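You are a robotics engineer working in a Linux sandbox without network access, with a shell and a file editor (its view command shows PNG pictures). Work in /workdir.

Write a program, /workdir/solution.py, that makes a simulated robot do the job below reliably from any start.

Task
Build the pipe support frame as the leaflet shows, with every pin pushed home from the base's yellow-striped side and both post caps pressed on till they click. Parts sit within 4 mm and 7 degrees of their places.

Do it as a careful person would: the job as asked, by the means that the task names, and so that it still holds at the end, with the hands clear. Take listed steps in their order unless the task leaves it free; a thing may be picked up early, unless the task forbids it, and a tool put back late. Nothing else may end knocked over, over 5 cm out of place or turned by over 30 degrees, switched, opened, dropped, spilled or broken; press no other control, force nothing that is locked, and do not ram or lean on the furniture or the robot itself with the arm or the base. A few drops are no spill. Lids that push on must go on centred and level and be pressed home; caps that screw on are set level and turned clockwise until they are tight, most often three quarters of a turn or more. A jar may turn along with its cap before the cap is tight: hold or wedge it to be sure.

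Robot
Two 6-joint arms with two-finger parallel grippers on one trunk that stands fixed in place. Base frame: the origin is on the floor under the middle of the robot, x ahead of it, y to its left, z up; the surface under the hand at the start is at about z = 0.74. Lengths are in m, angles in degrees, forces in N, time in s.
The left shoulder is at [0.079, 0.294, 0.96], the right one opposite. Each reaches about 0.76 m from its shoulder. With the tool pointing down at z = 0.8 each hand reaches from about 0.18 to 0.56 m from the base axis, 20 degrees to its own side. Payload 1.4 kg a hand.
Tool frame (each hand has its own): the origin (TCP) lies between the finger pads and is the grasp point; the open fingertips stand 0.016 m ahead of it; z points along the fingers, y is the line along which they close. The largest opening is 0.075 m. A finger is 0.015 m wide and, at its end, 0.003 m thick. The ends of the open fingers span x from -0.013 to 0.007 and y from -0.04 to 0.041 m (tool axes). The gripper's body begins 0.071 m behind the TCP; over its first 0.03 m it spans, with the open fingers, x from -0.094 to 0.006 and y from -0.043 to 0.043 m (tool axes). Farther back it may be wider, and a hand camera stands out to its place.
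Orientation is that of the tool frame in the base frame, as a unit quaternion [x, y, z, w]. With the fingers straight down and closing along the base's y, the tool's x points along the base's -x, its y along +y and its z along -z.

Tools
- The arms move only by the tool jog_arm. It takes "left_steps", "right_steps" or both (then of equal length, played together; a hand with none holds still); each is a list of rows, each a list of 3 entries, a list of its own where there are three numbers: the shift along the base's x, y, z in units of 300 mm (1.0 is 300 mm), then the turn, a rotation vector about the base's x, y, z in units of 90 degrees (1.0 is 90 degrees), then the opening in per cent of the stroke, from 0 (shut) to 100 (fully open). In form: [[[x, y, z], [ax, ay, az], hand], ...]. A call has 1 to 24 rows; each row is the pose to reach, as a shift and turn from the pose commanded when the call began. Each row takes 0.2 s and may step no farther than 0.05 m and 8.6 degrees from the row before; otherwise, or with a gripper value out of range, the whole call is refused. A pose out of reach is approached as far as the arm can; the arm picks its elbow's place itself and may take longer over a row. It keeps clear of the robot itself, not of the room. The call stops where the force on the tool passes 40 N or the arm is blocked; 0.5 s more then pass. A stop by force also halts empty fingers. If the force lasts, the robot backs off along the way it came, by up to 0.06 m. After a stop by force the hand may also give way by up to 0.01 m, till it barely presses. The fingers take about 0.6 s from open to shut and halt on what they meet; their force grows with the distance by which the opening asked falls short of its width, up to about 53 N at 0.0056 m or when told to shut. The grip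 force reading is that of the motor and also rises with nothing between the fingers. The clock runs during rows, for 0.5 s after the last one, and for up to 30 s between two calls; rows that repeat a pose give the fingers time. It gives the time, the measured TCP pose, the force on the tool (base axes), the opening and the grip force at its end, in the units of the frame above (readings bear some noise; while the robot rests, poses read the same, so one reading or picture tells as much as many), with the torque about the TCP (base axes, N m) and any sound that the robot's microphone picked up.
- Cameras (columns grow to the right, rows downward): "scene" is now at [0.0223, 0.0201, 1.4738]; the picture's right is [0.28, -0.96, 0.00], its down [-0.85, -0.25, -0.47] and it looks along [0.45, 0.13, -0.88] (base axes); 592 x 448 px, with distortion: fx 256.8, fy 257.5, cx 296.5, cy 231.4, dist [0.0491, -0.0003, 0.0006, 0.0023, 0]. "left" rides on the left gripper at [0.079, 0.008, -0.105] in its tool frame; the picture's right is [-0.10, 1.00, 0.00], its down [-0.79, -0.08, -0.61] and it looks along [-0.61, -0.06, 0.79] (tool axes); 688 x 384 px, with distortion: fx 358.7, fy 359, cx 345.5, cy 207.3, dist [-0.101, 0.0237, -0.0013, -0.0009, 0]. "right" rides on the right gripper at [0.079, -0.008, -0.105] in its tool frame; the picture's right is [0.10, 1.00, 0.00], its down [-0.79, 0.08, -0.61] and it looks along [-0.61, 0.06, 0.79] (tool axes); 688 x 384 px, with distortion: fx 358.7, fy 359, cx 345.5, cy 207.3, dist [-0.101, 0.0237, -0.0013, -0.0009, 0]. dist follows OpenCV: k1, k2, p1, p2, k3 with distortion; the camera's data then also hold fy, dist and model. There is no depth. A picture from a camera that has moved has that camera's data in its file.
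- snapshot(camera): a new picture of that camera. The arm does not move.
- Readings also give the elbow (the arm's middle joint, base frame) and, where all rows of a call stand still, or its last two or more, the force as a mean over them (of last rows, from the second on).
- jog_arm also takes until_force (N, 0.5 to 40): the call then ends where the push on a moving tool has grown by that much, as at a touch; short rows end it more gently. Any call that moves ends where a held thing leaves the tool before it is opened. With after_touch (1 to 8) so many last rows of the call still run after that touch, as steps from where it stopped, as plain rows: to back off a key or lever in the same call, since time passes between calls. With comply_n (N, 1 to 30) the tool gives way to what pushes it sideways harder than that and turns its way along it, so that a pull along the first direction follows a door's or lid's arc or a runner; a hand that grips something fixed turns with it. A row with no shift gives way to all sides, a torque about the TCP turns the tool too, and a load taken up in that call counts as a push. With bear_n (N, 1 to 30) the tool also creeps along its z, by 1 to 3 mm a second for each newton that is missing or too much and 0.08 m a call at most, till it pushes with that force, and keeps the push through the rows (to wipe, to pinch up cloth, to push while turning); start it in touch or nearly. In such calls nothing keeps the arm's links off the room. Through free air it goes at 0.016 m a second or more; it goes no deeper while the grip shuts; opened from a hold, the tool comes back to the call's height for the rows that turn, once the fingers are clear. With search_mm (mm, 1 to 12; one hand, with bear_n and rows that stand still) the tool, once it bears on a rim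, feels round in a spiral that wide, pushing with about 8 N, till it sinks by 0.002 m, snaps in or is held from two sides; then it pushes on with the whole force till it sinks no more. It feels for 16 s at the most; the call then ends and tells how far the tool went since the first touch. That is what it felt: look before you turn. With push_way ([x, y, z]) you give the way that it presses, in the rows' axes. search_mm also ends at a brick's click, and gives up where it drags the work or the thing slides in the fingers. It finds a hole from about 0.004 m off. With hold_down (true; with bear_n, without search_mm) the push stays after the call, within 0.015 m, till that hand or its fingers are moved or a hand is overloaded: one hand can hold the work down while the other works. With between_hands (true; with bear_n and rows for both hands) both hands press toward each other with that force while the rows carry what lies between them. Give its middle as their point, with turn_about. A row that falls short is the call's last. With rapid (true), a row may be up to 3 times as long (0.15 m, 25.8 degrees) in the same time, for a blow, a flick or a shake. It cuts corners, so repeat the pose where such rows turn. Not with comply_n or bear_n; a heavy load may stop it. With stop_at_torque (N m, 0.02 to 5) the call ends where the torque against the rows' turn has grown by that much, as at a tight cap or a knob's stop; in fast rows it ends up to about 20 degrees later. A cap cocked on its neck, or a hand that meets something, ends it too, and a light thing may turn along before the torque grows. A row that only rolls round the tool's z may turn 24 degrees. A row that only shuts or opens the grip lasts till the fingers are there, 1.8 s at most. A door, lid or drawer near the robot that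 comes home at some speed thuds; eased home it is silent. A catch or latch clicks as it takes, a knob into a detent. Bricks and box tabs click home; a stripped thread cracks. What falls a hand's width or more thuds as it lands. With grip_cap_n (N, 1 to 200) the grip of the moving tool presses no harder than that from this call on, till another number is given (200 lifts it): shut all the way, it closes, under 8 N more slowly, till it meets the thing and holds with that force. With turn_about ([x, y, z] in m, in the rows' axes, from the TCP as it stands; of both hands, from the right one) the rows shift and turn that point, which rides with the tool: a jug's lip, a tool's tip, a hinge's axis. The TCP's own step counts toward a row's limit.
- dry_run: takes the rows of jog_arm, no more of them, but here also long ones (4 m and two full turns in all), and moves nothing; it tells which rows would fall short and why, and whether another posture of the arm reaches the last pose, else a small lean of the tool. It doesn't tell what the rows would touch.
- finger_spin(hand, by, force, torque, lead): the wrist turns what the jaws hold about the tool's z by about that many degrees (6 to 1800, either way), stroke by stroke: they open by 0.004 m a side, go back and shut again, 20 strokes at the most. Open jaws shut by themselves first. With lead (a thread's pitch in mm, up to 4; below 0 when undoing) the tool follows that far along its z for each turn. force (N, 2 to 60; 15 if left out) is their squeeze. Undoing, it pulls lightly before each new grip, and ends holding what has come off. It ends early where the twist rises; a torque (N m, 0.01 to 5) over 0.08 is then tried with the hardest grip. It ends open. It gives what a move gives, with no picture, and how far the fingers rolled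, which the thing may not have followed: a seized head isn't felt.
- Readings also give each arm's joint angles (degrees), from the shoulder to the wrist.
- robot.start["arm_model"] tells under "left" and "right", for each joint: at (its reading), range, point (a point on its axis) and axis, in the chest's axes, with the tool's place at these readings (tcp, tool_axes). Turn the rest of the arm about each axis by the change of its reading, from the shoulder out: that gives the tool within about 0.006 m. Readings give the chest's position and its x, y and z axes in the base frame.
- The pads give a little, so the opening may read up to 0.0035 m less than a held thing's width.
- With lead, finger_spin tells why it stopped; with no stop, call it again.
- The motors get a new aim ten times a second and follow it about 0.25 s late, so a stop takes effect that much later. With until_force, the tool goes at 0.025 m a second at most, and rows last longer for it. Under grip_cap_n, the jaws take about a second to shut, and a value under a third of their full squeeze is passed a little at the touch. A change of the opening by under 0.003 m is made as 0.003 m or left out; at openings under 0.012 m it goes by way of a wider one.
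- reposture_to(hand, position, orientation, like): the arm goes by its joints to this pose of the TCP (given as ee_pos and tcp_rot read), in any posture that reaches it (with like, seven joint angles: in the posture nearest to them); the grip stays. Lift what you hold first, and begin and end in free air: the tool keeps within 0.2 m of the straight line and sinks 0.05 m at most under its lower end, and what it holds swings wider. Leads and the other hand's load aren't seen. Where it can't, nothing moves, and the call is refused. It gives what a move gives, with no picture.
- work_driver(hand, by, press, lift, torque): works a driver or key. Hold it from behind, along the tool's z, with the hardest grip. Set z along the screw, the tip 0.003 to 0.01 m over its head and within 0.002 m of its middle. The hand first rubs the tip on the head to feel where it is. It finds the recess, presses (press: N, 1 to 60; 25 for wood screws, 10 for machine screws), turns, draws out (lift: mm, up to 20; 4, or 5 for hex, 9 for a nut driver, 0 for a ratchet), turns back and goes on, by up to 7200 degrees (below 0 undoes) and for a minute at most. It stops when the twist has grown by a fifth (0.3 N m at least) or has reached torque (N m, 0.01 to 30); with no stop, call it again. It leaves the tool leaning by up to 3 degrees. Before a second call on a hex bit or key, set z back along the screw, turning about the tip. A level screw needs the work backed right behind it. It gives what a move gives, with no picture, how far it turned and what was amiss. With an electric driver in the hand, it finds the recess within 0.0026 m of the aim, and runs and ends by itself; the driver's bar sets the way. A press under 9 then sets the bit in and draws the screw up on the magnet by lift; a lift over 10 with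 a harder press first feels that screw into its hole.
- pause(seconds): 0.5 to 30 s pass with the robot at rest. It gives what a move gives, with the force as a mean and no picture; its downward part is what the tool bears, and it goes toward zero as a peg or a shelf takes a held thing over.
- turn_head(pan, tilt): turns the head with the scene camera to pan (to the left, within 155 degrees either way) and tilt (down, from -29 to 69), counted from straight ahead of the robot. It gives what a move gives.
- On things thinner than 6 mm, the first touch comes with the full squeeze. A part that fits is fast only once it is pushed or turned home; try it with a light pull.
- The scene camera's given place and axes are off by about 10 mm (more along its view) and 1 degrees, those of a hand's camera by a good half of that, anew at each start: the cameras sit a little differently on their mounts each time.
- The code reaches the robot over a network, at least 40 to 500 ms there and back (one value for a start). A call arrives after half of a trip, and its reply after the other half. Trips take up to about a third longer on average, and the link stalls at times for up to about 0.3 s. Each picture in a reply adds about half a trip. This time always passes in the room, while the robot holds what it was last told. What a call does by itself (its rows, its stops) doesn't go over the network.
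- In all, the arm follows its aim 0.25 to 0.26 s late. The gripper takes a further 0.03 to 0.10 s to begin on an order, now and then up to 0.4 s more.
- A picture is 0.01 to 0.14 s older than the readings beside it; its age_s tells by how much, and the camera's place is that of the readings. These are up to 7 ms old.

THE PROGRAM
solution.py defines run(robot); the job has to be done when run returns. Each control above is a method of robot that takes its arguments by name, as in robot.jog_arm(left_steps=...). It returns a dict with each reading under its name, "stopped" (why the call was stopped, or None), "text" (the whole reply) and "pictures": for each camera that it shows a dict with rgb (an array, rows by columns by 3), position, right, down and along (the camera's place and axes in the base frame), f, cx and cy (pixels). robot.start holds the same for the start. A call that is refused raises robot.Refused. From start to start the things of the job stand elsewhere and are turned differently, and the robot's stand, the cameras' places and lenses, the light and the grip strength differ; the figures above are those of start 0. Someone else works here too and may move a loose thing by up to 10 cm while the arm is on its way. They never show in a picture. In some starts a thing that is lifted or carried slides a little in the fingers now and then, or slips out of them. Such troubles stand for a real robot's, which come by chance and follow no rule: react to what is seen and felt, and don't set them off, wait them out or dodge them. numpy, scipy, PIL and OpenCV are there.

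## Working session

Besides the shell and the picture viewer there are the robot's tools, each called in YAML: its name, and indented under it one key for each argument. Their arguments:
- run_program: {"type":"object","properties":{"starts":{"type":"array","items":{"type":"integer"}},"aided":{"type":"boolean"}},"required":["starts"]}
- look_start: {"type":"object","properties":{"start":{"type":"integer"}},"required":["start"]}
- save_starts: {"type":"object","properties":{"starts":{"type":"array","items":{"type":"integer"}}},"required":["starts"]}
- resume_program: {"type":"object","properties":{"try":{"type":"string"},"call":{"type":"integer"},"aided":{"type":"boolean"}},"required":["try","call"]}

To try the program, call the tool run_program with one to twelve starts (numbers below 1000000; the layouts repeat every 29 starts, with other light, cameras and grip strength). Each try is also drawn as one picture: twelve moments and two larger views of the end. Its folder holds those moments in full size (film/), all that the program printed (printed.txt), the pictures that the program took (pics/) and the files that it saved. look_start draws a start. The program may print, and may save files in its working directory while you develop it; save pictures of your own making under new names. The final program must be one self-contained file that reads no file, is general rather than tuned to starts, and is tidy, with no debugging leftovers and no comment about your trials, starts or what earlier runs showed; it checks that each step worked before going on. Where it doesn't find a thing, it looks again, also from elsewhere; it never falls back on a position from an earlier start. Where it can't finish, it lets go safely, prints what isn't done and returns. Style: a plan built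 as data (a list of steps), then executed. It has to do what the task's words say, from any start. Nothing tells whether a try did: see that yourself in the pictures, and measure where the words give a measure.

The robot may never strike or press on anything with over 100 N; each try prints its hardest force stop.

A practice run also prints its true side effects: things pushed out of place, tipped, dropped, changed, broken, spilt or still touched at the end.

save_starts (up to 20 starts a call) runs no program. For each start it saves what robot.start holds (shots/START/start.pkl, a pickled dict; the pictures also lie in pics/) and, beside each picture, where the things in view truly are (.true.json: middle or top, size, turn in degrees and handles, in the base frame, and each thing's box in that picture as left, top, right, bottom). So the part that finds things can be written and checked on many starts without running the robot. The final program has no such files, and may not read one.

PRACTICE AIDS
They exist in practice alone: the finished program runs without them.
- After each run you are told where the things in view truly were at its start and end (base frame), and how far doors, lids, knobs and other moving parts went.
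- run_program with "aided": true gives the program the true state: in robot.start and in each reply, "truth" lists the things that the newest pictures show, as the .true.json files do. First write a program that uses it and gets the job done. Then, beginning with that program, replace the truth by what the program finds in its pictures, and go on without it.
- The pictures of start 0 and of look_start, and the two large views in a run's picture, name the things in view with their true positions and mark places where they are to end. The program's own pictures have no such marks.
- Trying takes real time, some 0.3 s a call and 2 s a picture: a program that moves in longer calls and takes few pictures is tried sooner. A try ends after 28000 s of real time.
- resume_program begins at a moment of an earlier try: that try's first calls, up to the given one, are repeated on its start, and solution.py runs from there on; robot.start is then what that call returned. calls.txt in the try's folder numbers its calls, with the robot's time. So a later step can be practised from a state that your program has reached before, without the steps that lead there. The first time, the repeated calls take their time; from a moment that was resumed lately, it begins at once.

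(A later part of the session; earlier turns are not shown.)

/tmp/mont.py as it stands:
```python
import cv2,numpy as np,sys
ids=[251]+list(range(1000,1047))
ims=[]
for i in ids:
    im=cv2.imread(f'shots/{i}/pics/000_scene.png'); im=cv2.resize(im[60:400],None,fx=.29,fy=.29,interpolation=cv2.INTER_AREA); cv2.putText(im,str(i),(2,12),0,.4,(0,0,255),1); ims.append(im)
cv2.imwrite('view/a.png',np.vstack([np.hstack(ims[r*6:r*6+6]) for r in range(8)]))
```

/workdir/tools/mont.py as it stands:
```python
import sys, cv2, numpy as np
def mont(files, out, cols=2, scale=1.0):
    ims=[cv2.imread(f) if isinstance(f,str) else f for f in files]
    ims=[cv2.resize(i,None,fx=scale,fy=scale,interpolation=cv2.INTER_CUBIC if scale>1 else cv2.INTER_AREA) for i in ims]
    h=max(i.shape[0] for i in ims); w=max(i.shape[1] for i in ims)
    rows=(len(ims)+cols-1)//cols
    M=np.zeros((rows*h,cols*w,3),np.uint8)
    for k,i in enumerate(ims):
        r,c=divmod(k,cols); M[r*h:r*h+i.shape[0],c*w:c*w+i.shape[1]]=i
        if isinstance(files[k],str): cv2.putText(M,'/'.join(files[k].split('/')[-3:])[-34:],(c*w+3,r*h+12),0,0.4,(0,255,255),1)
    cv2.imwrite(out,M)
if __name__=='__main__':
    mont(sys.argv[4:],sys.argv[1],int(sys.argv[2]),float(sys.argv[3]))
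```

```bash
cd /workdir; tools/n 046_start397 430 600 | cut -c1-260 | head -110
```

```text
[433] travel right [0.446, -0.232, 0.84]
[436]   inspect -> pin at 30 mm in the right post [-0.4  0.5  3.3]
[436] mount ======== pin at 65 mm in the left post
[436] take left pin cost 4.1 hold 28 [-34.    0.    7.5] lean 10 twin 0 cant 0 way 0
[436] travel right [0.16, -0.5, 1.0]
[438] travel left [0.293, 0.337, 0.827]
[449]   pinch left 15.0
[452] travel left [0.319, 0.049, 0.822]
[455] !! ['stopped in row 4 (left hand): the held thing left the tool; the commanded pose is now the measured one']
[456] PRINT fit the pin at 65 mm in the left post: stopped in row 4 (left hand): the held thing left the tool; the commanded pose is now the measured one
[456] travel left [0.16, 0.5, 1.0]
[460]   search 460 pin new FOUND c0 [0.212, 0.068, 0.759] y-150 t15 n185 sup 0.76 sur 8 col 0.92 sh 0.78 ok | [0.212, 0.072, 0.769] y-150 t30 n189 sup 0.76 sur 19 col 0.9
[460] peer_at pin [0.206, 0.067, 0.76]
[461] travel left [0.198, 0.106, 0.906]
[463]   search 463 pin old FOUND c1 [0.212, 0.068, 0.747] y-150 t6 n198 sup 0.62 sur 0 col 0.91 sh 1.00 ok | [0.212, 0.076, 0.759] y-150 t6 n197 sup 0.62 sur 3 col 0.92 s
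[463] mount ======== pin at 65 mm in the left post
[463] take left pin cost 3.2 hold 36 [-30.    0.    7.5] lean 30 twin 0 cant 0 way 0
[463] travel left [0.255, 0.098, 0.809]
[470] !! ['stopped in row 2 (left hand): the force on the tool passed its limit at 40 N (the readings are from after the stop); the commanded pose is now the measured one
[471] PRINT fit the pin at 65 mm in the left post: stopped in row 2 (left hand): the force on the tool passed its limit at 40 N (the readings are from after the stop); th
[472] travel left [0.16, 0.5, 1.0]
[475] mount ======== pin at 65 mm in the left post
[475] take left pin cost 3.4 hold 32 [-34.    0.    7.5] lean 35 twin 0 cant 0 way 2
[476] travel left [0.243, 0.09, 0.813]
[484] !! ['stopped in row 2 (left hand): the force on the tool passed its limit at 60 N (the readings are from after the stop); the commanded pose is now the measured one
[485] PRINT fit the pin at 65 mm in the left post: stopped in row 2 (left hand): the force on the tool passed its limit at 60 N (the readings are from after the stop); th
[486] travel left [0.16, 0.5, 1.0]
[490] mount ======== pin at 65 mm in the left post
[490] take left pin cost 4.3 hold 28 [-34.    0.    7.5] lean 10 twin 0 cant 0 way 0
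[491] travel left [0.293, 0.284, 0.827]
[504]   pinch left 15.4
[507] travel left [0.32, 0.049, 0.822]
[514]   doubts_at_mouth -> [0.62]
[541]   probe -> short -1.1 side [ 0.1 -0.9  1.1]
[544] travel left [0.394, 0.14, 0.88]
[546]   inspect -> pin at 65 mm in the left post [-0.2  0.1  2.1]
[546] mount ======== pin at 65 mm in the right post
[546] take left pin cost 4.1 hold 37 [-30.    0.    7.5] lean 20 twin 0 cant 0 way 0
[546] travel left [0.247, 0.092, 0.81]
[553] !! ['stopped in row 3 (left hand): the force on the tool passed its limit at 52 N (the readings are from after the stop); the commanded pose is now the measured one
[554] PRINT fit the pin at 65 mm in the right post: stopped in row 3 (left hand): the force on the tool passed its limit at 52 N (the readings are from after the stop); t
[556] travel left [0.16, 0.5, 1.0]
[559] mount ======== pin at 65 mm in the right post
[559] take right pin cost 4.9 hold 28 [-34.    0.    7.5] lean 10 twin 0 cant 0 way 0
[559] travel right [0.296, -0.37, 0.826]
[571]   pinch right 16.4
[574] travel right [0.352, -0.174, 0.821]
[576]   MOVED pin [-0.3 -1.2  3.5 -0.1 -4.7 -1.4]
[578]   doubts_at_mouth -> [0.58]
[579] travel left [0.335, -0.049, 0.946]
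[585]   doubts_at_mouth -> [0.34]
```

View /workdir/runs/046_start397/film.png

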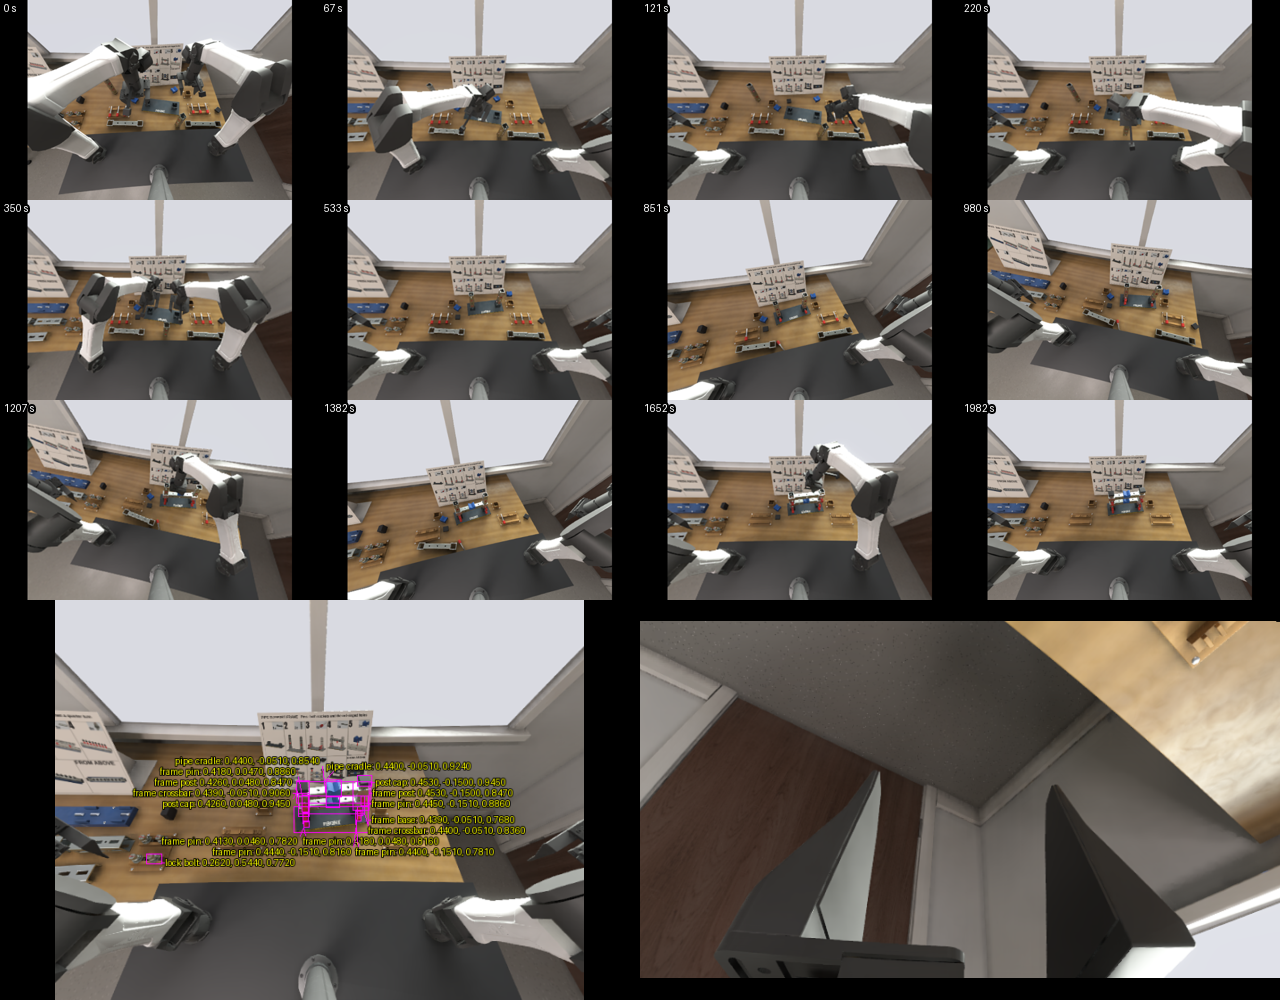

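```bash
cd /workdir && cat src/50_arm.py src/45_space.py
```

```text
# ---------------------------------------------------------------- an arm

class Setback(Exception):
    """A step didn't go as planned; it may be tried again."""


WOBBLE = spread(0.6, 0.1)
MARGIN = 0.025
LEEWAY = 2.5 * MM
HELD_UP = 8
TRUNK = Obstacles([(np.eye(4), ROOM[:3]), (np.eye(4), SHOULDERS)])


class Arm:
    """One arm. Its poses are true ones: the belief holds the flaws by which its readings differ.

    The joints trail their command, so they are commanded past the posture that is wanted, by `trim`.
    """

    def __init__(self, bench, name, side):
        self.bench, self.belief, self.name, self.side = bench, bench.belief, name, side
        rest = rest_frames(side)
        self.links = np.array([rest[0], *(inverse(rest[:-1]) @ rest[1:])])
        into = inverse(rest) @ shift(y=0.3 * side)
        self.limbs = [(joint, apply(into[joint], beads(a, b, 0.7 * radius) * MM), radius * MM)
                      for joint, a, b, radius in LIMBS]
        self.upper_arm = Obstacles([(into[1], UPPER_ARM)])
        self.reading = self.joints = self.command = self.width = self.load = self.retreat = None
        self.trim, self.trail = np.zeros(6), np.zeros((0, 6))
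        self.opening = STROKE
        self.parking = shift(0.16, 0.5 * side, 1.0) @ tool_turn(60 * side, 10)
        self.belief.set((self, 0), np.eye(4), spread(14, (1, 1, 0.6)))
        for joint, offset in enumerate((0.7, 0.7, 3.5, 3, 3), start=1):
            self.belief.set((self, joint), np.eye(4), spread(0.6, (0.1, 0.1, offset)))
        self.belief.set((self, "wobble"), np.eye(4), WOBBLE)
        self.belief.set((self, "camera"), MOUNTS[name], spread((3.5, 3.5, 7), 0.6))

    def take_in(self, reply):
        self.reading = pose(reply[self.name + "_ee_pos"], Rotation.from_quat(reply[self.name + "_tcp_rot"]).as_matrix())
        self.width = reply[self.name + "_width"] / MM
        before, self.joints = self.joints, joints_for(self.side, self.reading[None])[0]
        if before is not None:
            self.belief.fade((self, "wobble"), np.exp(-np.linalg.norm(self.joints - before) / 15), WOBBLE)

    def guess(self):
        """The tool's pose."""
        guess = self.belief.fixed(np.eye(4))
        for joint, angle in enumerate(self.joints - REST):
            guess = guess @ self.links[joint] @ self.belief[self, joint] @ spin(EZ, angle)
        return guess @ self.belief[self, "wobble"] @ self.links[6]

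    def camera(self):
        return self.guess() @ self.belief[self, "camera"]

    def frames(self, joints):
        means = self.belief.means
        flawed = [self.links[joint] @ means[self, joint] for joint in range(6)]
        return chain(flawed + [means[self, "wobble"] @ self.links[6]], joints)

    @property
    def tool(self):
        return self.frames(self.joints)[0, 6]

    def readings(self, joints):
        return chain(self.links, joints)[:, 6]

    def solve(self, tools):
        """The joint readings at which the tool truly takes these poses."""
        shape, tools = tools.shape[:-2], tools.reshape(-1, 4, 4)
        joints = joints_for(self.side, tools)
        for _ in range(5):
            joints = joints_for(self.side, self.readings(joints) @ inverse(self.frames(joints)[:, 6]) @ tools)
        return joints.reshape(*shape, 6)

    def clouds(self, frames, opening, laden):
        """The arm, its hand and its load for some of its frames, as Obstacles.room takes them."""
        clouds = [(frames[:, joint], points, radius) for joint, points, radius in self.limbs]
        clouds.append((frames[:, 6], hand_skin(max(self.width, self.opening) if opening is None else opening), 0))
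        if self.load and laden:
            clouds.append((frames[:, 6] @ self.belief.means[self.load], self.load.shape.skin, 0))
        return clouds

    def room(self, obstacles, joints, opening=None, laden=True):
        """The free room round the arm at these postures. Its controller keeps the hand off the robot as it is read."""
        true, as_read = self.frames(joints), chain(self.links, joints)
        return np.min([obstacles.room(self.clouds(true, opening, laden)), self.room_from_robot(true, opening, laden),
                       3 * (self.room_from_robot(as_read, opening, False) - 4 * MM)], axis=0)

    def room_from_robot(self, frames, opening, laden):
        hand, back = self.clouds(frames, opening, laden)[4:], inverse(frames[:, 1])
        return np.minimum(TRUNK.room(hand), self.upper_arm.room([(back @ frame, *balls) for frame, *balls in hand]))

    def bodies(self, joints=None):
        """The arm and its hand as boxes, as Obstacles takes them."""
        frames = self.frames(self.joints if joints is None else joints)[0]
        bodies = [(frames[6], hand_shape(round(self.width)).bulk)]
        for joint, points, radius in self.limbs:
            along = points[-1] - points[0]
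            turn = Rotation.align_vectors([along], [EZ])[0].as_matrix()
            bulk = [(-radius, radius), (-radius, radius), (-radius, np.linalg.norm(along) + radius)]
            bodies.append((frames[joint] @ pose(points[0], turn), np.array([bulk])))
        return bodies

    def swept(self, tools):
        """The boxes that the arm and its hand take up at some tool poses."""
        return [body for joints in self.solve(tools) for body in self.bodies(joints)]

    def rate(self, sweeps, obstacles, opening=None, least=LEEWAY, ample=10 * MM, laden=False):
        """What each of some runs of tool poses costs in nearness to obstacles and joint limits; inf if it can't be.

        Moves that are planned ahead, with some room at the least, also keep farther from the joints' limits.
        """
        joints = joints_for(self.side, sweeps.reshape(-1, 4, 4)).reshape(*sweeps.shape[:2], 6)
        likely = joint_slack(joints).min(axis=1) > -12
        if likely.any():
            joints[likely] = self.solve(sweeps[likely])
        slack, elbow = joint_slack(joints).min(axis=1), joints[..., 2].min(axis=1)
        cost, reached = np.full(len(sweeps), np.inf), (slack > 3) & (elbow > STRETCHED) if least > 0 else slack > 1
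        if reached.any():
            room = self.room(obstacles, joints[reached].reshape(-1, 6), opening, laden)
            room = room.reshape(reached.sum(), -1).min(axis=1)
            tight = np.clip((ample - room) / (ample - least), 0, None)
            strain = np.clip([1.5 - slack / 8, 1 + (STRETCHED - elbow) / 10], 0, None)[:, reached]
            cost[reached] = np.where(room > least, 3 * tight ** 2 + (strain ** 2).sum(axis=0), np.inf)
        return cost

    def rows(self, postures):
        """jog_arm's rows that lead through these postures."""
        start, readings = self.readings(self.command)[0], self.readings(postures + self.trim)
        turns = Rotation.from_matrix(readings[:, :3, :3] @ start[:3, :3].T).as_rotvec() / (90 * DEG)
        moves = (readings[:, :3, 3] - start[:3, 3]) / 0.3
        return [[move.tolist(), turn.tolist(), 100 * self.opening / STROKE] for move, turn in zip(moves, turns)]

    @property
    def wanted(self):
        return self.command - self.trim

    def take_up_lag(self, free):
        """Trims the command by the joints' lag. In free air, lag beyond friction's is put down to the controller."""
        lag = self.command - self.joints
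        self.trim = np.clip(lag, -FREE_LAG, FREE_LAG)
        if free:
            self.trim = np.where(np.abs(lag) > FREE_LAG, 0.3 * self.trim, lag)
            self.command = self.joints + self.trim

    def swing(self, goal, touching=False, rows=1):
        """Straight in joint angles to a posture."""
        for count in itertools.count(rows):
            postures = np.linspace(self.wanted, goal, count + 1)
            path = self.readings(postures)
            short = all(distance < 0.03 and angle < 6.5 for distance, angle in map(gap, path, path[1:]))
            if short and np.abs(postures[1] - postures[0]).max() < 7:
                return self.bench.jog({self: postures[1:]}, touching)

    def glide(self, goal, pace=10, touching=False):
        """In a straight line to a pose, at pace mm a row."""
        postures = self.solve(line_between(self.frames(self.wanted)[0, 6], goal, pace, 4))
        if joint_slack(postures[-1]) < min(0.5, joint_slack(self.joints)):
            raise Setback(f"the {self.name} hand can't reach")
        return self.bench.jog({self: postures}, touching)

    def torques(self, posture, point, force):
        axes = self.frames(posture)[0, :6]
        return np.cross(axes[:, :3, 2], point - axes[:, :3, 3]) @ force

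    def push(self, reply, way):
        """The force (N) with which the hand pushes along `way`, as a reply reads."""
        return -np.dot(reply[self.name + "_wrist_force"], way)

    def lean(self, tool, point, force):
        """Bears on what the hand touches at point with a force (N), so that the joints' give leaves the tool's pose."""
        posture = self.solve(tool)
        return self.swing(posture + self.torques(posture, point, force) / STIFFNESS, touching=True, rows=3)

    def settle(self, goal, within=0.6):
        """Glides to a pose again and again till the joints' friction lets the tool rest within so many mm."""
        for _ in range(6):
            distance, angle = gap(self.tool, goal)
            if distance < within * MM and angle < 0.7 * within:
                break
            self.glide(goal)

    def short_of(self, goal, way, points):
        """How far the hindmost of some points (tool axes) lies short of its place with the tool at goal."""
        return ((apply(goal, points) - apply(self.tool, points)) @ way).max()

    def run_up(self, goal, way, short):
        """Comes along `way` in small steps till it is so much short of goal, and again till it is dead on line."""
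        for _ in range(3):
            for back in (7, 4.5, 2, 0):
                mark = pose(-way * (short + back * MM)) @ goal
                self.glide(mark, 4)
            if np.linalg.norm(np.cross((mark - self.tool)[:3, 3], way)) < 0.6 * MM:
                break

    def probe(self, goal, way, marks, points):
        """Goes along `way` through marks (m short of goal) till something holds it up; gives how far short it stays."""
        levers = self.torques(self.joints, self.tool[:3, 3], way)
        lag = np.clip(HELD_UP * (levers ** 2 / STIFFNESS).sum() * DEG, 2 * MM, 4 * MM)
        for mark in marks:
            push = self.push(self.glide(pose(-way * mark) @ goal, 4, touching=True), way)
            short = self.short_of(goal, way, points)
            if short - mark > lag or push > 2 * HELD_UP and short - mark > MM:
                self.glide(pose(-way * (short - lag / 3)) @ goal, 4, touching=True)
                break
        return short

    def back_out(self):
        """Goes straight back to where the hand was last free."""
        goal, self.retreat = self.retreat, None
        self.glide(goal, 6, touching=True)

    def route(self, goal, more):
        """The postures at the corners of a way to a pose that keeps clear of everything known, and of more boxes."""
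        ends = np.array([self.joints, self.solve(goal)])
        if joint_slack(ends[1]) < 1:
            raise Setback(f"the {self.name} hand can't reach")
        obstacles = self.bench.obstacles(self, more=more)
        rooms = self.room(obstacles, ends)
        if rooms[1] < -3 * MM:
            raise Setback(f"the {self.name} hand has no room")
        tools = np.array([self.tool, goal])
        raised = [shift(z=up) @ tool @ shift(z=-back) @ spin(EY, -pitch) for tool in tools
                  for up in (0, 0.04, 0.1, 0.16) for back in (0, 0.05, 0.1) for pitch in (0, 25)]
        trails = [way_out(end, partial(self.room, obstacles), self.bench.rng) for end in ends]
        hints = np.vstack([self.solve(np.array(raised)), self.solve(self.parking)[None], *trails, self.trail[-30:]])
        for margin in self.bench.caution * MARGIN * np.array([1, 0.6, 0.35, 0.2, 0.2, 0.15]):
            def spare(joints):
                away = np.linalg.norm((joints[:, None] - ends) * LEVERS, axis=2)
                needed = np.minimum(rooms - 0.3 * np.abs(rooms) - 0.5 * MM + 4 * margin * away, margin).min(axis=1)
                return self.room(obstacles, joints) - needed

            route = find_route(*ends, hints, spare, self.bench.rng)
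            if route is not None:
                self.trail = np.vstack([self.trail, ends[0], route])
                return route
        raise Setback(f"the {self.name} hand finds no free way")

    def travel(self, goal, more=()):
        """Goes to a pose, and plans its way anew if it strays from it."""
        for _ in range(3):
            for corner in self.route(goal, more):
                self.swing(corner)
                self.take_up_lag(free=True)
                if gap(self.tool, self.frames(corner)[0, 6])[0] > 0.018:
                    break
            else:
                return
        raise Setback(f"the {self.name} hand stops short")

    @property
    def parked(self):
        return gap(self.tool, self.parking)[0] < 0.03

    def park(self):
        """Takes the hand out of the other's way and out of the scene camera's view of the table."""
        if not self.parked:
            self.travel(self.parking)

    def withdraw(self):
        """Backs the hand straight off whatever lies between or before its fingers."""
        sweeps = np.vstack([ways_out(self.tool[None], length)[0, :, 1:] for length in (0.06, 0.04, 0.02)])
        cost = self.rate(sweeps, self.bench.obstacles(self), least=-4 * MM, ample=20 * MM, laden=True)
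        if np.isfinite(cost.min()):
            self.glide(sweeps[(cost + np.repeat((0, 1.5, 3), 3)).argmin(), -1])

    def set_grip(self, opening, touching=False):
        self.opening = min(opening, STROKE)
        self.swing(self.wanted, touching, rows=4)

    def reopen(self, opening):
        """Sets the empty fingers to another opening, after backing off from whatever they would meet on the way."""
        if abs(opening - self.opening) > 3:
            obstacles, widths = self.bench.obstacles(self), np.linspace(self.width, opening, 8)
            for _ in range(2):
                if min(self.room(obstacles, self.joints, width)[0] for width in widths) < 4 * MM:
                    self.withdraw()
            self.set_grip(opening)


def ways_out(tools, length):
    """For each tool pose, three straight runs away from it: backwards, upwards and between the two."""
    back = -tools[:, None, :3, 2]
    ways = unit(back + np.array([0, 1, 100])[:, None] * EZ)
    return shifts(ways[:, :, None] * np.array([0, 0.25, 0.55, 1])[:, None] * length) @ tools[:, None, None]


# ---------------------------------------------------------------- keeping clear

FAR = 0.05


class Obstacles:
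    """Boxes, given as pairs of a pose and the limits of some boxes in its axes."""

    def __init__(self, bodies):
        bodies = [(np.eye(4), np.zeros((0, 3, 2))), *bodies]
        self.into = np.concatenate([inverse(place @ shifts(bulk.mean(axis=2))) for place, bulk in bodies])[:, :3]
        self.halves = np.concatenate([np.diff(bulk)[..., 0] / 2 for _, bulk in bodies])

    @staticmethod
    def _depth(local, halves):
        over = np.abs(local) - halves
        return np.sqrt((np.maximum(over, 0) ** 2).sum(axis=-2)) + np.minimum(over.max(axis=-2), 0)

    def room(self, clouds):
        """The least distance (FAR at most) for each posture of some clouds: (frames, points, radius)."""
        least = np.full(len(clouds[0][0]), FAR)
        for frames, points, radius in clouds:
            middle = (points.min(axis=0) + points.max(axis=0)) / 2
            reach = np.linalg.norm(points - middle, axis=1).max() + radius + FAR
            near = self._depth(self.into @ (frames @ np.r_[middle, 1]).T, self.halves[..., None]) < reach
            points = np.vstack([points.T, np.ones(len(points))]).astype(np.float32)
            boxes, postures = np.nonzero(near)
            for first in range(0, len(boxes), 500):
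                b, p = boxes[first:first + 500], postures[first:first + 500]
                local = (self.into[b] @ frames[p]).astype(np.float32) @ points
                depth = self._depth(local, self.halves[b, :, None].astype(np.float32))
                np.minimum.at(least, p, depth.min(axis=1) - radius)
        return least


def joint_line(a, b, pitch):
    """Postures from a to b, both included, between which no part of the arm moves much over pitch."""
    return np.linspace(a, b, 2 + int(np.linalg.norm((b - a) * LEVERS) / pitch))


def way_out(posture, room, rng):
    """A trail of postures that leads from a tight place to where there is more room(postures)."""
    trail, best = [posture], room(posture[None])[0]
    for step in np.geomspace(0.004, 0.02, 12):
        if best > 0.03:
            break
        near = trail[-1] + step * unit(rng.normal(size=(40, 6))) / LEVERS
        rooms = np.where(joint_slack(near) > 1, room(near), -1)
        if rooms.max() > best:
            trail, best = trail + [near[rooms.argmax()]], rooms.max()
    return np.array(trail)


def find_route(start, goal, hints, spare, rng):
    """Corners of a short path in joint angles along which spare(postures) stays positive, or None.

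    Where a leg turns out to be barred, all legs that pass close by that spot become dearer.
    """
    if spare(joint_line(start, goal, 0.01)).min() > 0:
        return [goal]
    along = np.clip(rng.uniform(-0.4, 1.4, size=(400, 1)), 0, 1)
    nodes = np.vstack([hints, start + along * (goal - start)
                       + rng.normal(size=(400, 6)) * rng.choice([8, 16, 28], size=(400, 1))])
    nodes = nodes[(joint_slack(nodes) > 1) & (nodes[:, 2] > STRETCHED - 4)]
    nodes = np.vstack([start, goal, nodes[spare(nodes) > 0]])
    squares = (((nodes[:, None] - nodes) * LEVERS) ** 2).sum(axis=2) + 1e-9
    lengths, checked = squares ** 0.6 + 0.03, set()
    while len(checked) < 300:
        distance, before = dijkstra(lengths, indices=1, return_predecessors=True)
        if np.isinf(distance[0]):
            return None
        route = [0]
        while route[-1] != 1:
            route.append(before[route[-1]])
        for a, b in zip(route, route[1:]):
            if (a, b) not in checked:
                checked.add((a, b))
                leg = joint_line(nodes[a], nodes[b], 0.01)
                spares = spare(leg)
                if spares.min() <= 0:
                    away = (((nodes - leg[spares.argmin()]) * LEVERS) ** 2).sum(axis=1)
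                    ahead = (away[:, None] - away + squares) / 2
                    share = np.clip(ahead / squares, 0, 1)
                    lengths += 0.08 * np.exp(-(away[:, None] - 2 * share * ahead + share ** 2 * squares) / 0.07 ** 2)
                    lengths[a, b] = lengths[b, a] = np.inf
                    break
        else:
            return list(nodes[route[1:]])
    return None
```

```bash
cd /workdir && cat tools/jl.py tools/rl.py; tools/py tools/jl.py 046_start397 left 463 473; tools/py tools/jl.py 046_start397 left 478 486;  tools/py tools/jl.py 046_start397 left 548 556; tools/n 046_start397 740 800 | cut -c1-200 | head -40
```

```text
from rl import *
np.set_printoptions(precision=3)
import sys
L=load(sys.argv[1])['calls']; a=sys.argv[2]
for i in range(int(sys.argv[3]),int(sys.argv[4])):
    n,k,r=L[i]
    if a+'_ee_pos' in r and n!='snapshot':
        s=k.get(a+'_steps')
        print(i+1,n,len(s) if s else '',r[a+'_ee_pos'],'J',r[a+'_joint angles'],'F',r[a+'_wrist_force'],'w',round(r[a+'_width']*1000),(r['stopped'] or '')[:20],[ (x[:30],str(v)[:150]) for x,v in r.items() if 'reach' in x or 'heard' in x], 'last', np.round(np.array(s[-1][0])*.3,3).tolist() if s else '')
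import sys,pickle,glob,numpy as np
sys.path.insert(0,'/workdir/tools')
from dev import *
np.set_printoptions(precision=1,suppress=True,linewidth=200)
def load(run):
    d=glob.glob(f'/workdir/runs/{int(run):03d}_*')[0] if '_' not in str(run) else '/workdir/runs/'+run
    return pickle.load(open(d+'/log.pkl','rb'))
def rd(r,n): return pose(r[n+'_ee_pos'],Rotation.from_quat(r[n+'_tcp_rot']).as_matrix())
import dev
class _U(pickle.Unpickler):
    def persistent_load(s,i):
        if i.startswith('S:'): return SHAPES[i[2:]]
        if i.startswith('C:'): return getattr(dev,i[2:])
        return (lambda p:np.ones(p.shape[:-1],bool)) if i=='lambda' else None
def state(run,n): return _U(open(f'/workdir/runs/{run}/state_{n}.pkl','rb')).load()
def plan_view(bench,extra=(),pts=(),name='a'):
    S=900; im=np.full((int(.85*S),int(1.5*S),3),255,np.uint8); px=lambda p:np.c_[(.75-p[:,1])*S,(.9-p[:,0])*S].astype(np.int32)
    def dr(bodies,col,t=1):
        for P,bulk in bodies:
            for b in bulk: cv2.polylines(im,[cv2.convexHull(px(apply(P,list(itertools.product(*b)))))],True,col,t)
    dr(extra,(200,200,255)); dr([(np.eye(4),ROOM[:1])]+bench.keep_out,(150,150,150)); dr(bench.bodies(bench.things),(0,0,0),2)
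    for p in pts: cv2.circle(im,tuple(px(np.array([p]))[0].tolist()),3,(0,160,0),-1)
    cv2.imwrite(f'/workdir/view/{name}.png',cv2.resize(im,None,fx=.7,fy=.7,interpolation=cv2.INTER_AREA))
def fresh(b):
    for a in b.bench.arms: a.parking=shift(0.16,0.5*a.side,1.0)@tool_turn(60*a.side,10)
    return b
def sighting_at(b,L,i):
    """sighting of logged snapshot call i (1-based) with the arms as they stood then"""
    C=L['calls']; bench=b.bench; r=[c[2] for c in C[:i] if 'left_ee_pos' in c[2]][-1]
    for a in bench.arms: a.take_in(r); a.command=a.joints
    name=C[i-1][1]['camera']; arm={'scene':None,'left':bench.arms[0],'right':bench.arms[1]}[name]
    p=Picture(C[i-1][2]['pictures'][name],arm); bench.lenses[name]=p
    if arm:
        for t in bench.things:
            if t.credit>0 and t.kind!='leaflet': bench.measure(p,t)
    sv=Surveyor(bench); sv.upset=True; sv.casts[arm]=colour_cast(p); return sv,sv.sight(p)
464 jog_arm 10 [0.2358, 0.1325, 0.8867] J [33.9, 10.4, 0.0, 116.9, 57.2, 81.1, 21.0] F [-1.3, 0.5, 1.7] w 74  [] last [0.038, 0.028, -0.023]
465 jog_arm 8 [0.255, 0.0945, 0.812] J [26.8, 30.9, 0.0, 115.6, 47.1, 68.3, 56.4] F [-1.4, 0.0, 1.7] w 74  [] last [0.019, -0.038, -0.075]
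467 jog_arm 1 [0.2541, 0.0937, 0.8112] J [27.2, 31.1, 0.0, 115.4, 47.3, 68.8, 57.1] F [-1.6, 1.7, 1.0] w 32  [] last [-0.0, 0.0, -0.0]
468 jog_arm 3 [0.2473, 0.09, 0.7922] J [28.4, 33.6, 0.0, 117.1, 43.1, 68.5, 58.1] F [0.1, 0.5, 0.5] w 32  [] last [-0.007, -0.004, -0.02]
470 jog_arm 2 [0.2375, 0.0865, 0.7859] J [29.4, 34.6, 0.0, 118.4, 41.6, 67.4, 59.1] F [-1.5, 1.0, 1.1] w 32 stopped in row 2 (le [] last [-0.006, -0.005, -0.014]
471 pause  [0.2378, 0.0864, 0.7858] J [29.4, 34.6, 0.0, 118.4, 41.5, 67.4, 59.1] F [-1.1, 1.5, 0.4] w 32  [] last 
472 jog_arm 6 [0.262, 0.0998, 0.8376] J [25.3, 29.4, 0.0, 111.4, 55.0, 68.3, 54.9] F [0.0, -0.3, -2.2] w 32  [] last [0.023, 0.014, 0.054]
473 jog_arm 18 [0.163, 0.4946, 0.9989] J [-61.5, -10.2, 0.0, 108.7, 72.1, 90.3, -1.8] F [0.7, 4.2, 3.0] w 32  [] last [-0.1, 0.394, 0.163]
480 jog_arm 1 [0.2447, 0.0824, 0.8149] J [40.9, 20.2, 0.0, 121.3, 49.3, 61.5, -112.3] F [3.8, -1.8, -1.6] w 32  [] last [-0.001, -0.006, -0.003]
481 jog_arm 3 [0.2436, 0.083, 0.7926] J [40.9, 23.7, 0.0, 122.8, 44.9, 61.5, -112.7] F [0.3, 0.6, 2.5] w 32  [] last [-0.001, 0.0, -0.023]
483 jog_arm 2 [0.24, 0.0844, 0.7838] J [40.6, 23.7, 0.0, 125.5, 41.0, 60.5, -112.5] F [6.2, 3.7, 29.3] w 32  [] last [-0.001, -0.001, -0.016]
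484 jog_arm 2 [0.2405, 0.0846, 0.7846] J [40.3, 23.7, 0.0, 125.5, 41.1, 60.1, -112.5] F [2.7, 0.3, 14.8] w 32 stopped in row 2 (le [] last [0.0, -0.0, -0.018]
485 pause  [0.2425, 0.083, 0.7877] J [40.3, 23.3, 0.0, 125.1, 41.5, 60.2, -112.5] F [4.2, 2.8, 18.2] w 32  [] last 
486 jog_arm 6 [0.2393, 0.0868, 0.8416] J [40.1, 15.4, 0.0, 120.8, 54.7, 60.3, -113.0] F [-0.4, 0.2, -1.2] w 32  [] last [0.001, 0.001, 0.06]
549 jog_arm 1 [0.2486, 0.0873, 0.8111] J [32.4, 23.9, 0.0, 121.5, 39.8, 75.5, 60.1] F [-2.6, 0.6, 0.7] w 32  [] last [0.001, -0.003, -0.003]
550 jog_arm 3 [0.2449, 0.0817, 0.7903] J [33.5, 27.4, 0.0, 122.6, 35.1, 75.1, 61.1] F [3.5, -1.8, -2.9] w 32  [] last [-0.004, -0.005, -0.021]
552 jog_arm 2 [0.236, 0.0772, 0.7869] J [33.4, 27.9, 0.0, 124.6, 32.3, 71.4, 60.4] F [4.6, 3.3, 18.7] w 32  [] last [-0.003, -0.001, -0.014]
553 jog_arm 3 [0.2313, 0.0786, 0.785] J [33.3, 28.1, 0.0, 125.4, 32.0, 70.8, 60.6] F [1.0, 0.2, 1.4] w 32 stopped in row 3 (le [] last [0.004, 0.0, -0.021]
554 pause  [0.2293, 0.0784, 0.7874] J [33.3, 28.1, 0.0, 125.2, 33.0, 70.2, 60.6] F [0.9, 1.5, 6.2] w 32  [] last 
555 jog_arm 4 [0.2284, 0.0788, 0.7876] J [33.2, 28.0, 0.0, 125.4, 32.9, 70.0, 60.6] F [2.3, -0.5, -0.4] w 44  [] last [0.0, 0.0, 0.0]
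556 jog_arm 6 [0.2478, 0.0922, 0.8401] J [29.6, 20.7, 0.0, 119.9, 46.0, 71.5, 56.7] F [1.4, -1.9, -2.1] w 44  [] last [0.016, 0.014, 0.056]
[742]   inspect -> cradle on the lower crossbar [-0.5  0.2  1. ]
[742] mount ======== pin at 135 mm in the left post
[742] take right pin cost 3.5 hold 37 [-30.    0.    7.5] lean 20 twin 35 cant 0 way 2
[742] travel right [0.241, 0.081, 0.812]
[746]   MOVED pin [ 1.4  7.7  1.4 -1.3 -0.3 -3.2]
[756] PRINT fit the pin at 135 mm in the left post: something keeps the fingers off a pin
[757] travel right [0.16, -0.5, 1.0]
[764] mount ======== pin at 135 mm in the left post
[764] take right pin cost 3.1 hold 37 [-30.    0.    7.5] lean 20 twin 0 cant 0 way 2
[765] travel right [0.244, 0.072, 0.815]
[781] PRINT fit the pin at 135 mm in the left post: something keeps the fingers off a pin
[783] travel right [0.16, -0.5, 1.0]
[790] mount ======== pin at 135 mm in the left post
[790] take left pin cost 3.9 hold 18 [-36.   0.   5.] lean 25 twin 0 cant 0 way 2
[790] travel left [0.251, 0.075, 0.812]
[798] !! ['stopped in row 2 (left hand): the force on the tool passed its limit at 57 N (the readings are from after the stop); the commanded pose is now the measured one
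[799] PRINT fit the pin at 135 mm in the left post: stopped in row 2 (left hand): the force on the tool passed its limit at 57 N (the readings are from after the stop); t
[800] travel left [0.16, 0.5, 1.0]
```

```bash
cd /workdir && P=runs/046_start397/pics; ls $P | sort -n | awk -F_ '$1>480 && $1<600' | tr '\n' ' '; sed -n 460,470p runs/046_start397/calls.txt; sed -n 1,254p src/55_bench.py | head -130; grep -n "ROOM\b\|SHOULDERS\|UPPER_ARM\|LIMBS" src/27_robot.py
```

```text
481_right.json 481_right.png 486_left.json 486_left.png 489_left.json 489_left.png 498_left.json 498_left.png 506_scene.json 506_scene.png 509_left.json 509_left.png 512_left.json 512_left.png 515_left.json 515_left.png 521_scene.json 521_scene.png 525_left.json 525_left.png 528_left.json 528_left.png 536_scene.json 536_scene.png 539_left.json 539_left.png 542_left.json 542_left.png 553_left.json 553_left.png 557_left.json 557_left.png 560_left.json 560_left.png 593_left.json 593_left.png 595_left.json 595_left.png 598_left.json 598_left.png 460 814.7 s snapshot
461 820.3 s jog_arm
462 825.3 s jog_arm
463 825.6 s snapshot
464 833.4 s jog_arm
465 835.8 s jog_arm
466 836.1 s snapshot
467 837.5 s jog_arm
468 838.9 s jog_arm
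469 839.1 s snapshot
470 840.8 s jog_arm


# ---------------------------------------------------------------- the bench: things, arms and cameras

FIT_FLOOR = spread(0.3, 0.1)
MOUNT_DOUBT = spread((5, 4, 6), 0.6)
SUPPORT = {"base": 0.5, "post": 0.5, "bar": 0.5, "pin": 0.5, "cradle": 0.55, "cap": 0.5, "rack": 0.4, "holder": 0.4,
           "leaflet": 0.5}


def size_of(cov):
    """How far off, in m, a point some 2 cm from a pose's origin may be."""
    return np.sqrt(np.diag(cov) @ [1, 1, 1, 4e-4, 4e-4, 4e-4] / 3)


class Thing:
    """A thing on the bench. The belief holds its pose in its parent's axes: an arm's, the base's, or the room's.

    Its credit is 1 once it has been seen from close by, and falls below 0 when it is missed.
    """

    def __init__(self, kind):
        self.kind, self.shape, self.parent, self.credit = kind, SHAPES[kind], None, 0
        self.tried = []

    @property
    def loose(self):
        return self.parent is None and self.kind in GRIPS


class Bench:
    def __init__(self, robot):
        self.robot, self.belief, self.rng = robot, Belief(), np.random.default_rng(0)
        self.things, self.keep_out, self.caution, self.clicked = [], [], 1.6, False
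        self.arms = [Arm(self, "left", 1), Arm(self, "right", -1)]
        carriers = {"scene": None, **{arm.name: arm for arm in self.arms}}
        self.lenses = {name: Picture(robot.start["pictures"][name], arm) for name, arm in carriers.items()}
        self.table_edges = None
        self.belief.set("scene", np.eye(4), spread((6, 6, 11), 0.9))
        for arm in self.arms:
            arm.take_in(robot.start)
            arm.command = arm.joints
            near_enough = Fit(arm.reading, np.diag([1 / 0.007 ** 2] * 3 + [0] * 3))
            self.belief.learn(arm.guess(), near_enough, FIT_FLOOR)

    def other(self, arm):
        return self.arms[arm is self.arms[0]]

    def of_kind(self, kind):
        return [thing for thing in self.things if thing.kind == kind]

    def guess(self, thing):
        if isinstance(thing, Arm):
            return thing.guess()
        return self.guess(thing.parent) @ self.belief[thing] if thing.parent else self.belief[thing]

    def place(self, thing):
        if isinstance(thing, Arm):
            return thing.tool
        return self.place(thing.parent) @ self.belief.means[thing] if thing.parent else self.belief.means[thing]

    def put(self, thing, parent, place, cov):
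        """From now on the thing stands at place in its parent's axes."""
        for arm in self.arms:
            arm.load = thing if arm is parent else None if arm.load is thing else arm.load
        thing.parent = parent
        self.belief.set(thing, place, cov)
        if thing not in self.things:
            self.things.append(thing)
        return thing

    def lose(self, thing):
        """Forgets a thing that is no longer where it was."""
        self.put(thing, None, np.eye(4), spread(0, 0))
        self.things.remove(thing)

    def bodies(self, things):
        return [(self.place(thing), thing.shape.bulk) for thing in things]

    def obstacles(self, arm=None, but=(), more=(), arms=True):
        """All that the arm has to keep clear of, but for some things, and with more bodies."""
        bodies = self.bodies(thing for thing in self.things if thing not in but and not (arm and thing.parent is arm))
        others = self.other(arm).bodies() if arm and arms else []
        return Obstacles([(np.eye(4), ROOM), *self.keep_out, *bodies, *others, *more])

    def table_room(self, points):
        """How far inside the job's part of the table top some points lie."""
        return -(points[..., :2] @ self.table_edges[:, :2].T + self.table_edges[:, 2]).max(axis=-1)

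    def gap_to_fixtures(self, thing, places):
        """The least room between a thing at some places and all that is not to be moved."""
        fixtures = self.bodies(other for other in self.things if not (other.parent or other.loose or other is thing))
        return Obstacles(self.keep_out + fixtures).room([(places.reshape(-1, 4, 4), thing.shape.skin, 0)]).min()

    def loose_in(self, bodies):
        """The loose parts that lie in or close by some boxes."""
        obstacles = Obstacles(bodies)
        return [part for part in self.things
                if part.loose and obstacles.room([(self.place(part)[None], part.shape.skin, 0)])[0] < 0.012]

    def jog(self, paths, touching=False):
        """Leads arms through equally long runs of postures. Unless they are touching, their trims follow their lag."""
        count = len(next(iter(paths.values())))
        for first in range(0, count, 22):
            pieces = {arm: path[first:first + 22] for arm, path in paths.items()}
            reply = self.robot.jog_arm(**{arm.name + "_steps": arm.rows(piece) for arm, piece in pieces.items()})
            self.clicked |= any(sound in str(reply.get("heard")) for sound in ("snap", "click"))
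            for arm in self.arms:
                arm.take_in(reply)
            cut_short = reply["stopped"] or any("hand out of reach" in key for key in reply)
            for arm, piece in pieces.items():
                arm.command = piece[-1] + arm.trim
                if cut_short:
                    arm.take_in(self.robot.pause(seconds=0.5))
                    arm.command, arm.trim = arm.joints, np.zeros(6)
                elif first + 22 >= count and not touching:
                    way = unit((arm.readings(arm.command)[0] - arm.reading)[:3, 3])
                    arm.take_up_lag(free=arm.push(reply, way) < HELD_UP)
            if reply["stopped"]:
                raise Setback(reply["stopped"])
            if cut_short:
                break
        return reply

    # ------------------------------------------------------------ seeing

    def snap(self, arm=None):
        """A picture by a hand's camera, or by the scene camera."""
        name = arm.name if arm else "scene"
        picture = self.lenses[name] = Picture(self.robot.snapshot(camera=name)["pictures"][name], arm)
20:LIMBS = ((1, (80, 0, 1000), (80, 0, 1224), 50), (2, (80, 0, 1224), (140, 0, 1284), 50),
25:UPPER_ARM = np.array([((32, 128), (-38, 38), (930, 1224))]) * MM
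27:ROOM = np.array([((-0.3, 0.162), (-0.44, 0.44), (0.78, 0.86)), ((-0.07, 0.01), (-0.04, 0.04), (0.86, 1.6)),
30:SHOULDERS = np.array([((-0.02, 0.108), (y - 0.06, y + 0.06), (0.86, 0.96)) for y in (-0.3, 0.3)])
31:STAND = box(*ROOM[0] / MM)
```

```bash
cd /workdir && cat src/27_robot.py | sed -n 55,117p; tools/n 046_start397 456 472 all | cut -c1-330
```

```text
    return np.stack(frames[1:] + [frames[-1] @ links[6]], axis=1)


def joints_for(side, tools):
    """Joint angles of the flawless arm for each tool pose; out of reach, the arm is stretched."""
    x, z = tools[:, :3, 0], tools[:, :3, 2]
    wrist = tools[:, :3, 3] - 0.1663 * z - 0.044 * x - [0.06, 0.3 * side, 0.96]
    out = unit(wrist * [1, 1, 0])
    pitch = np.arctan2(-z[:, 2], (z * out).sum(1))
    sideways = np.arcsin(np.clip((z * np.cross(EZ, out)).sum(1), -1, 1))
    r, v = (wrist * out).sum(1) - 0.02 - 0.074 * np.cos(pitch), wrist[:, 2] + 0.074 * np.sin(pitch)
    upper, fore = 0.264, np.hypot(0.245, 0.06)
    bend = np.arccos(np.clip((r * r + v * v - upper ** 2 - fore ** 2) / (2 * upper * fore), -1, 1))
    shoulder = np.arctan2(r, v) - np.arctan2(fore * np.sin(bend), upper + fore * np.cos(bend))
    elbow = bend + np.arctan2(0.06, 0.245)
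    level = -np.sin(pitch)[:, None] * out - np.cos(pitch)[:, None] * EZ
    roll = np.arctan2((x * np.cross(z, level)).sum(1), (x * level).sum(1))
    return np.column_stack([-side * np.arctan2(out[:, 1], out[:, 0]), shoulder, elbow,
                            pitch - shoulder - elbow + np.pi / 2, np.pi / 2 + side * sideways, -side * roll]) / DEG


def joint_slack(joints):
    return np.minimum(joints - JOINT_LOW, JOINT_HIGH - joints).min(axis=-1)


def finger_thickness(z):
    return np.interp(z, (-56, -46, -14, 16), (27, 22, 8, 3))


def hand_skin(opening):
    """Points all over the fingers and the gripper's body, in tool axes."""
    rim = np.vstack([beads(a, b, 8 if max(a[1], b[1]) > 0 else 14)[1:]
                     for a, b in zip(FINGER_PROFILE, FINGER_PROFILE[1:] + FINGER_PROFILE[:1])])
    x, z = np.vstack([rim, [(-5, 0), (-10, -15), (-25, -18), (-10, -35), (-30, -35)]]).T
    fingers = [np.column_stack([x, side * (opening / 2 + depth * finger_thickness(z)), z])
               for side in (-1, 1) for depth in (0, 1)]
    return np.vstack(fingers + [box_edges(GRIPPER_BODY, 18), [(x, 0, -55) for x in range(-80, 0, 16)]]) * MM


@lru_cache(maxsize=None)
def hand_shape(opening):
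    """The fingers as their own camera sees them, in tool axes."""
    s = Shape(2.5, ((-24, 7), (-opening / 2 - 8, opening / 2 + 8), (-3, 16)),
              ((-60, 7), (-opening / 2 - 16, opening / 2 + 16), (-30, -3)),
              ((-94, 7), (-opening / 2 - 27, opening / 2 + 27), (-56, -30)), GRIPPER_BODY)
    for side in (-1, 1):
        tip_out, tip_in, back, slope, knee, root = (
            np.array([x, side * (y + opening / 2), z]) for x, y, z in
            ((6.04, 2.9, 14.15), (6.04, 0.12, 14.15), (-5.8, -0.36, 12.63), (-40.19, 1.43, -25), (6.79, 7.37, -14),
             (6.62, 21.04, -46)))
        for a, b, out in ((tip_out, knee, side * EY), (knee, root, side * EY), (back, slope, -side * EY),
                          (tip_in, back, -side * EY), (tip_in, tip_out, (0.8, 0, 0.6))):
            s.line(a, b, (0.6, 0, -0.8), out, cue=DARKER, kind=s.DECAL)
    return s


@lru_cache(maxsize=None)
def hand_solids(opening):
    tip = ((7, 16), (-4, 16), (7, -14), (-37, -14))
    wedge = ((7, -14), (-37, -14), (-56, -30), (7, -56), (-56, -56))
    heel = ((-50, -29), (-94, -37), (-94, -56), (-50, -56))
    return [Solid([np.array([x, side * (opening / 2 + y), z]) * MM for x, z in piece for y in (0, finger_thickness(z))])
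            for side in (-1, 1) for piece in (tip, wedge, heel)] + [box(*GRIPPER_BODY)]
[456] PRINT fit the pin at 65 mm in the left post: stopped in row 4 (left hand): the held thing left the tool; the commanded pose is now the measured one
[456] travel left [0.16, 0.5, 1.0]
[460]   search 460 pin new FOUND c0 [0.212, 0.068, 0.759] y-150 t15 n185 sup 0.76 sur 8 col 0.92 sh 0.78 ok | [0.212, 0.072, 0.769] y-150 t30 n189 sup 0.76 sur 19 col 0.9
[460] peer_at pin [0.206, 0.067, 0.76]
[461] travel left [0.198, 0.106, 0.906]
[463]    fit 463 left pin  n148 sup 0.74 sur 5.1 fr 0.6 [ 2.2  2.1  0.7  0.1 -0.8 -0.7]
[463]    fit 463 left base  n211 sup 0.84 sur 4.9 fr 0.0 [ 0.7  0.8 -1.2 -0.1  0.1 -0.3]
[463]    fit 463 left bar  n62 sup 0.33 sur 0.7 fr 0.0 [ 0.2 -0.7  0.  -0.  -0.  -0.1]
[463]    fit 463 left bar  n34 sup 0.60 sur 0.0 fr 0.0 [-0.   0.  -0.1 -0.  -0.   0. ]
[463]    fit 463 left post  n208 sup 0.71 sur 1.3 fr 0.0 [-0.2 -0.   0.3 -0.1  0.1 -0.2]
[463]    fit 463 left cradle  n138 sup 0.84 sur 0.8 fr 0.0 [-0.4 -0.4 -0.1 -0.   0.   0.2]
[463]    fit 463 left cap  n117 sup 0.88 sur 0.4 fr 0.0 [ 0.1  0.3 -0.1  0.   0.1  0.1]
[463]   search 463 pin old FOUND c1 [0.212, 0.068, 0.747] y-150 t6 n198 sup 0.62 sur 0 col 0.91 sh 1.00 ok | [0.212, 0.076, 0.759] y-150 t6 n197 sup 0.62 sur 3 col 0.92 s
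[463] mount ======== pin at 65 mm in the left post
[463] take left pin cost 3.2 hold 36 [-30.    0.    7.5] lean 30 twin 0 cant 0 way 0
[463] travel left [0.255, 0.098, 0.809]
[466]    fit 466 left pin  n185 sup 0.63 sur 1.0 fr 1.6 [-0.3 -1.4  0.2 -1.  -0.1 -0.2]
[469]    fit 469 left pin  n185 sup 0.63 sur 2.6 fr 0.3 [ 0.7  0.4  0.2  0.2 -0.1 -0.2]
[470] !! ['stopped in row 2 (left hand): the force on the tool passed its limit at 40 N (the readings are from after the stop); the commanded pose is now the measured one
[471] PRINT fit the pin at 65 mm in the left post: stopped in row 2 (left hand): the force on the tool passed its limit at 40 N (the readings are from after the stop); th
[472] travel left [0.16, 0.5, 1.0]
```

```bash
cd /workdir && P=runs/046_start397/pics; tools/py tools/mont.py view/a.png 2 1.1 $P/506_scene.png $P/509_left.png $P/512_left.png $P/515_left.png $P/525_left.png $P/528_left.png
```

```text
(no output)
```

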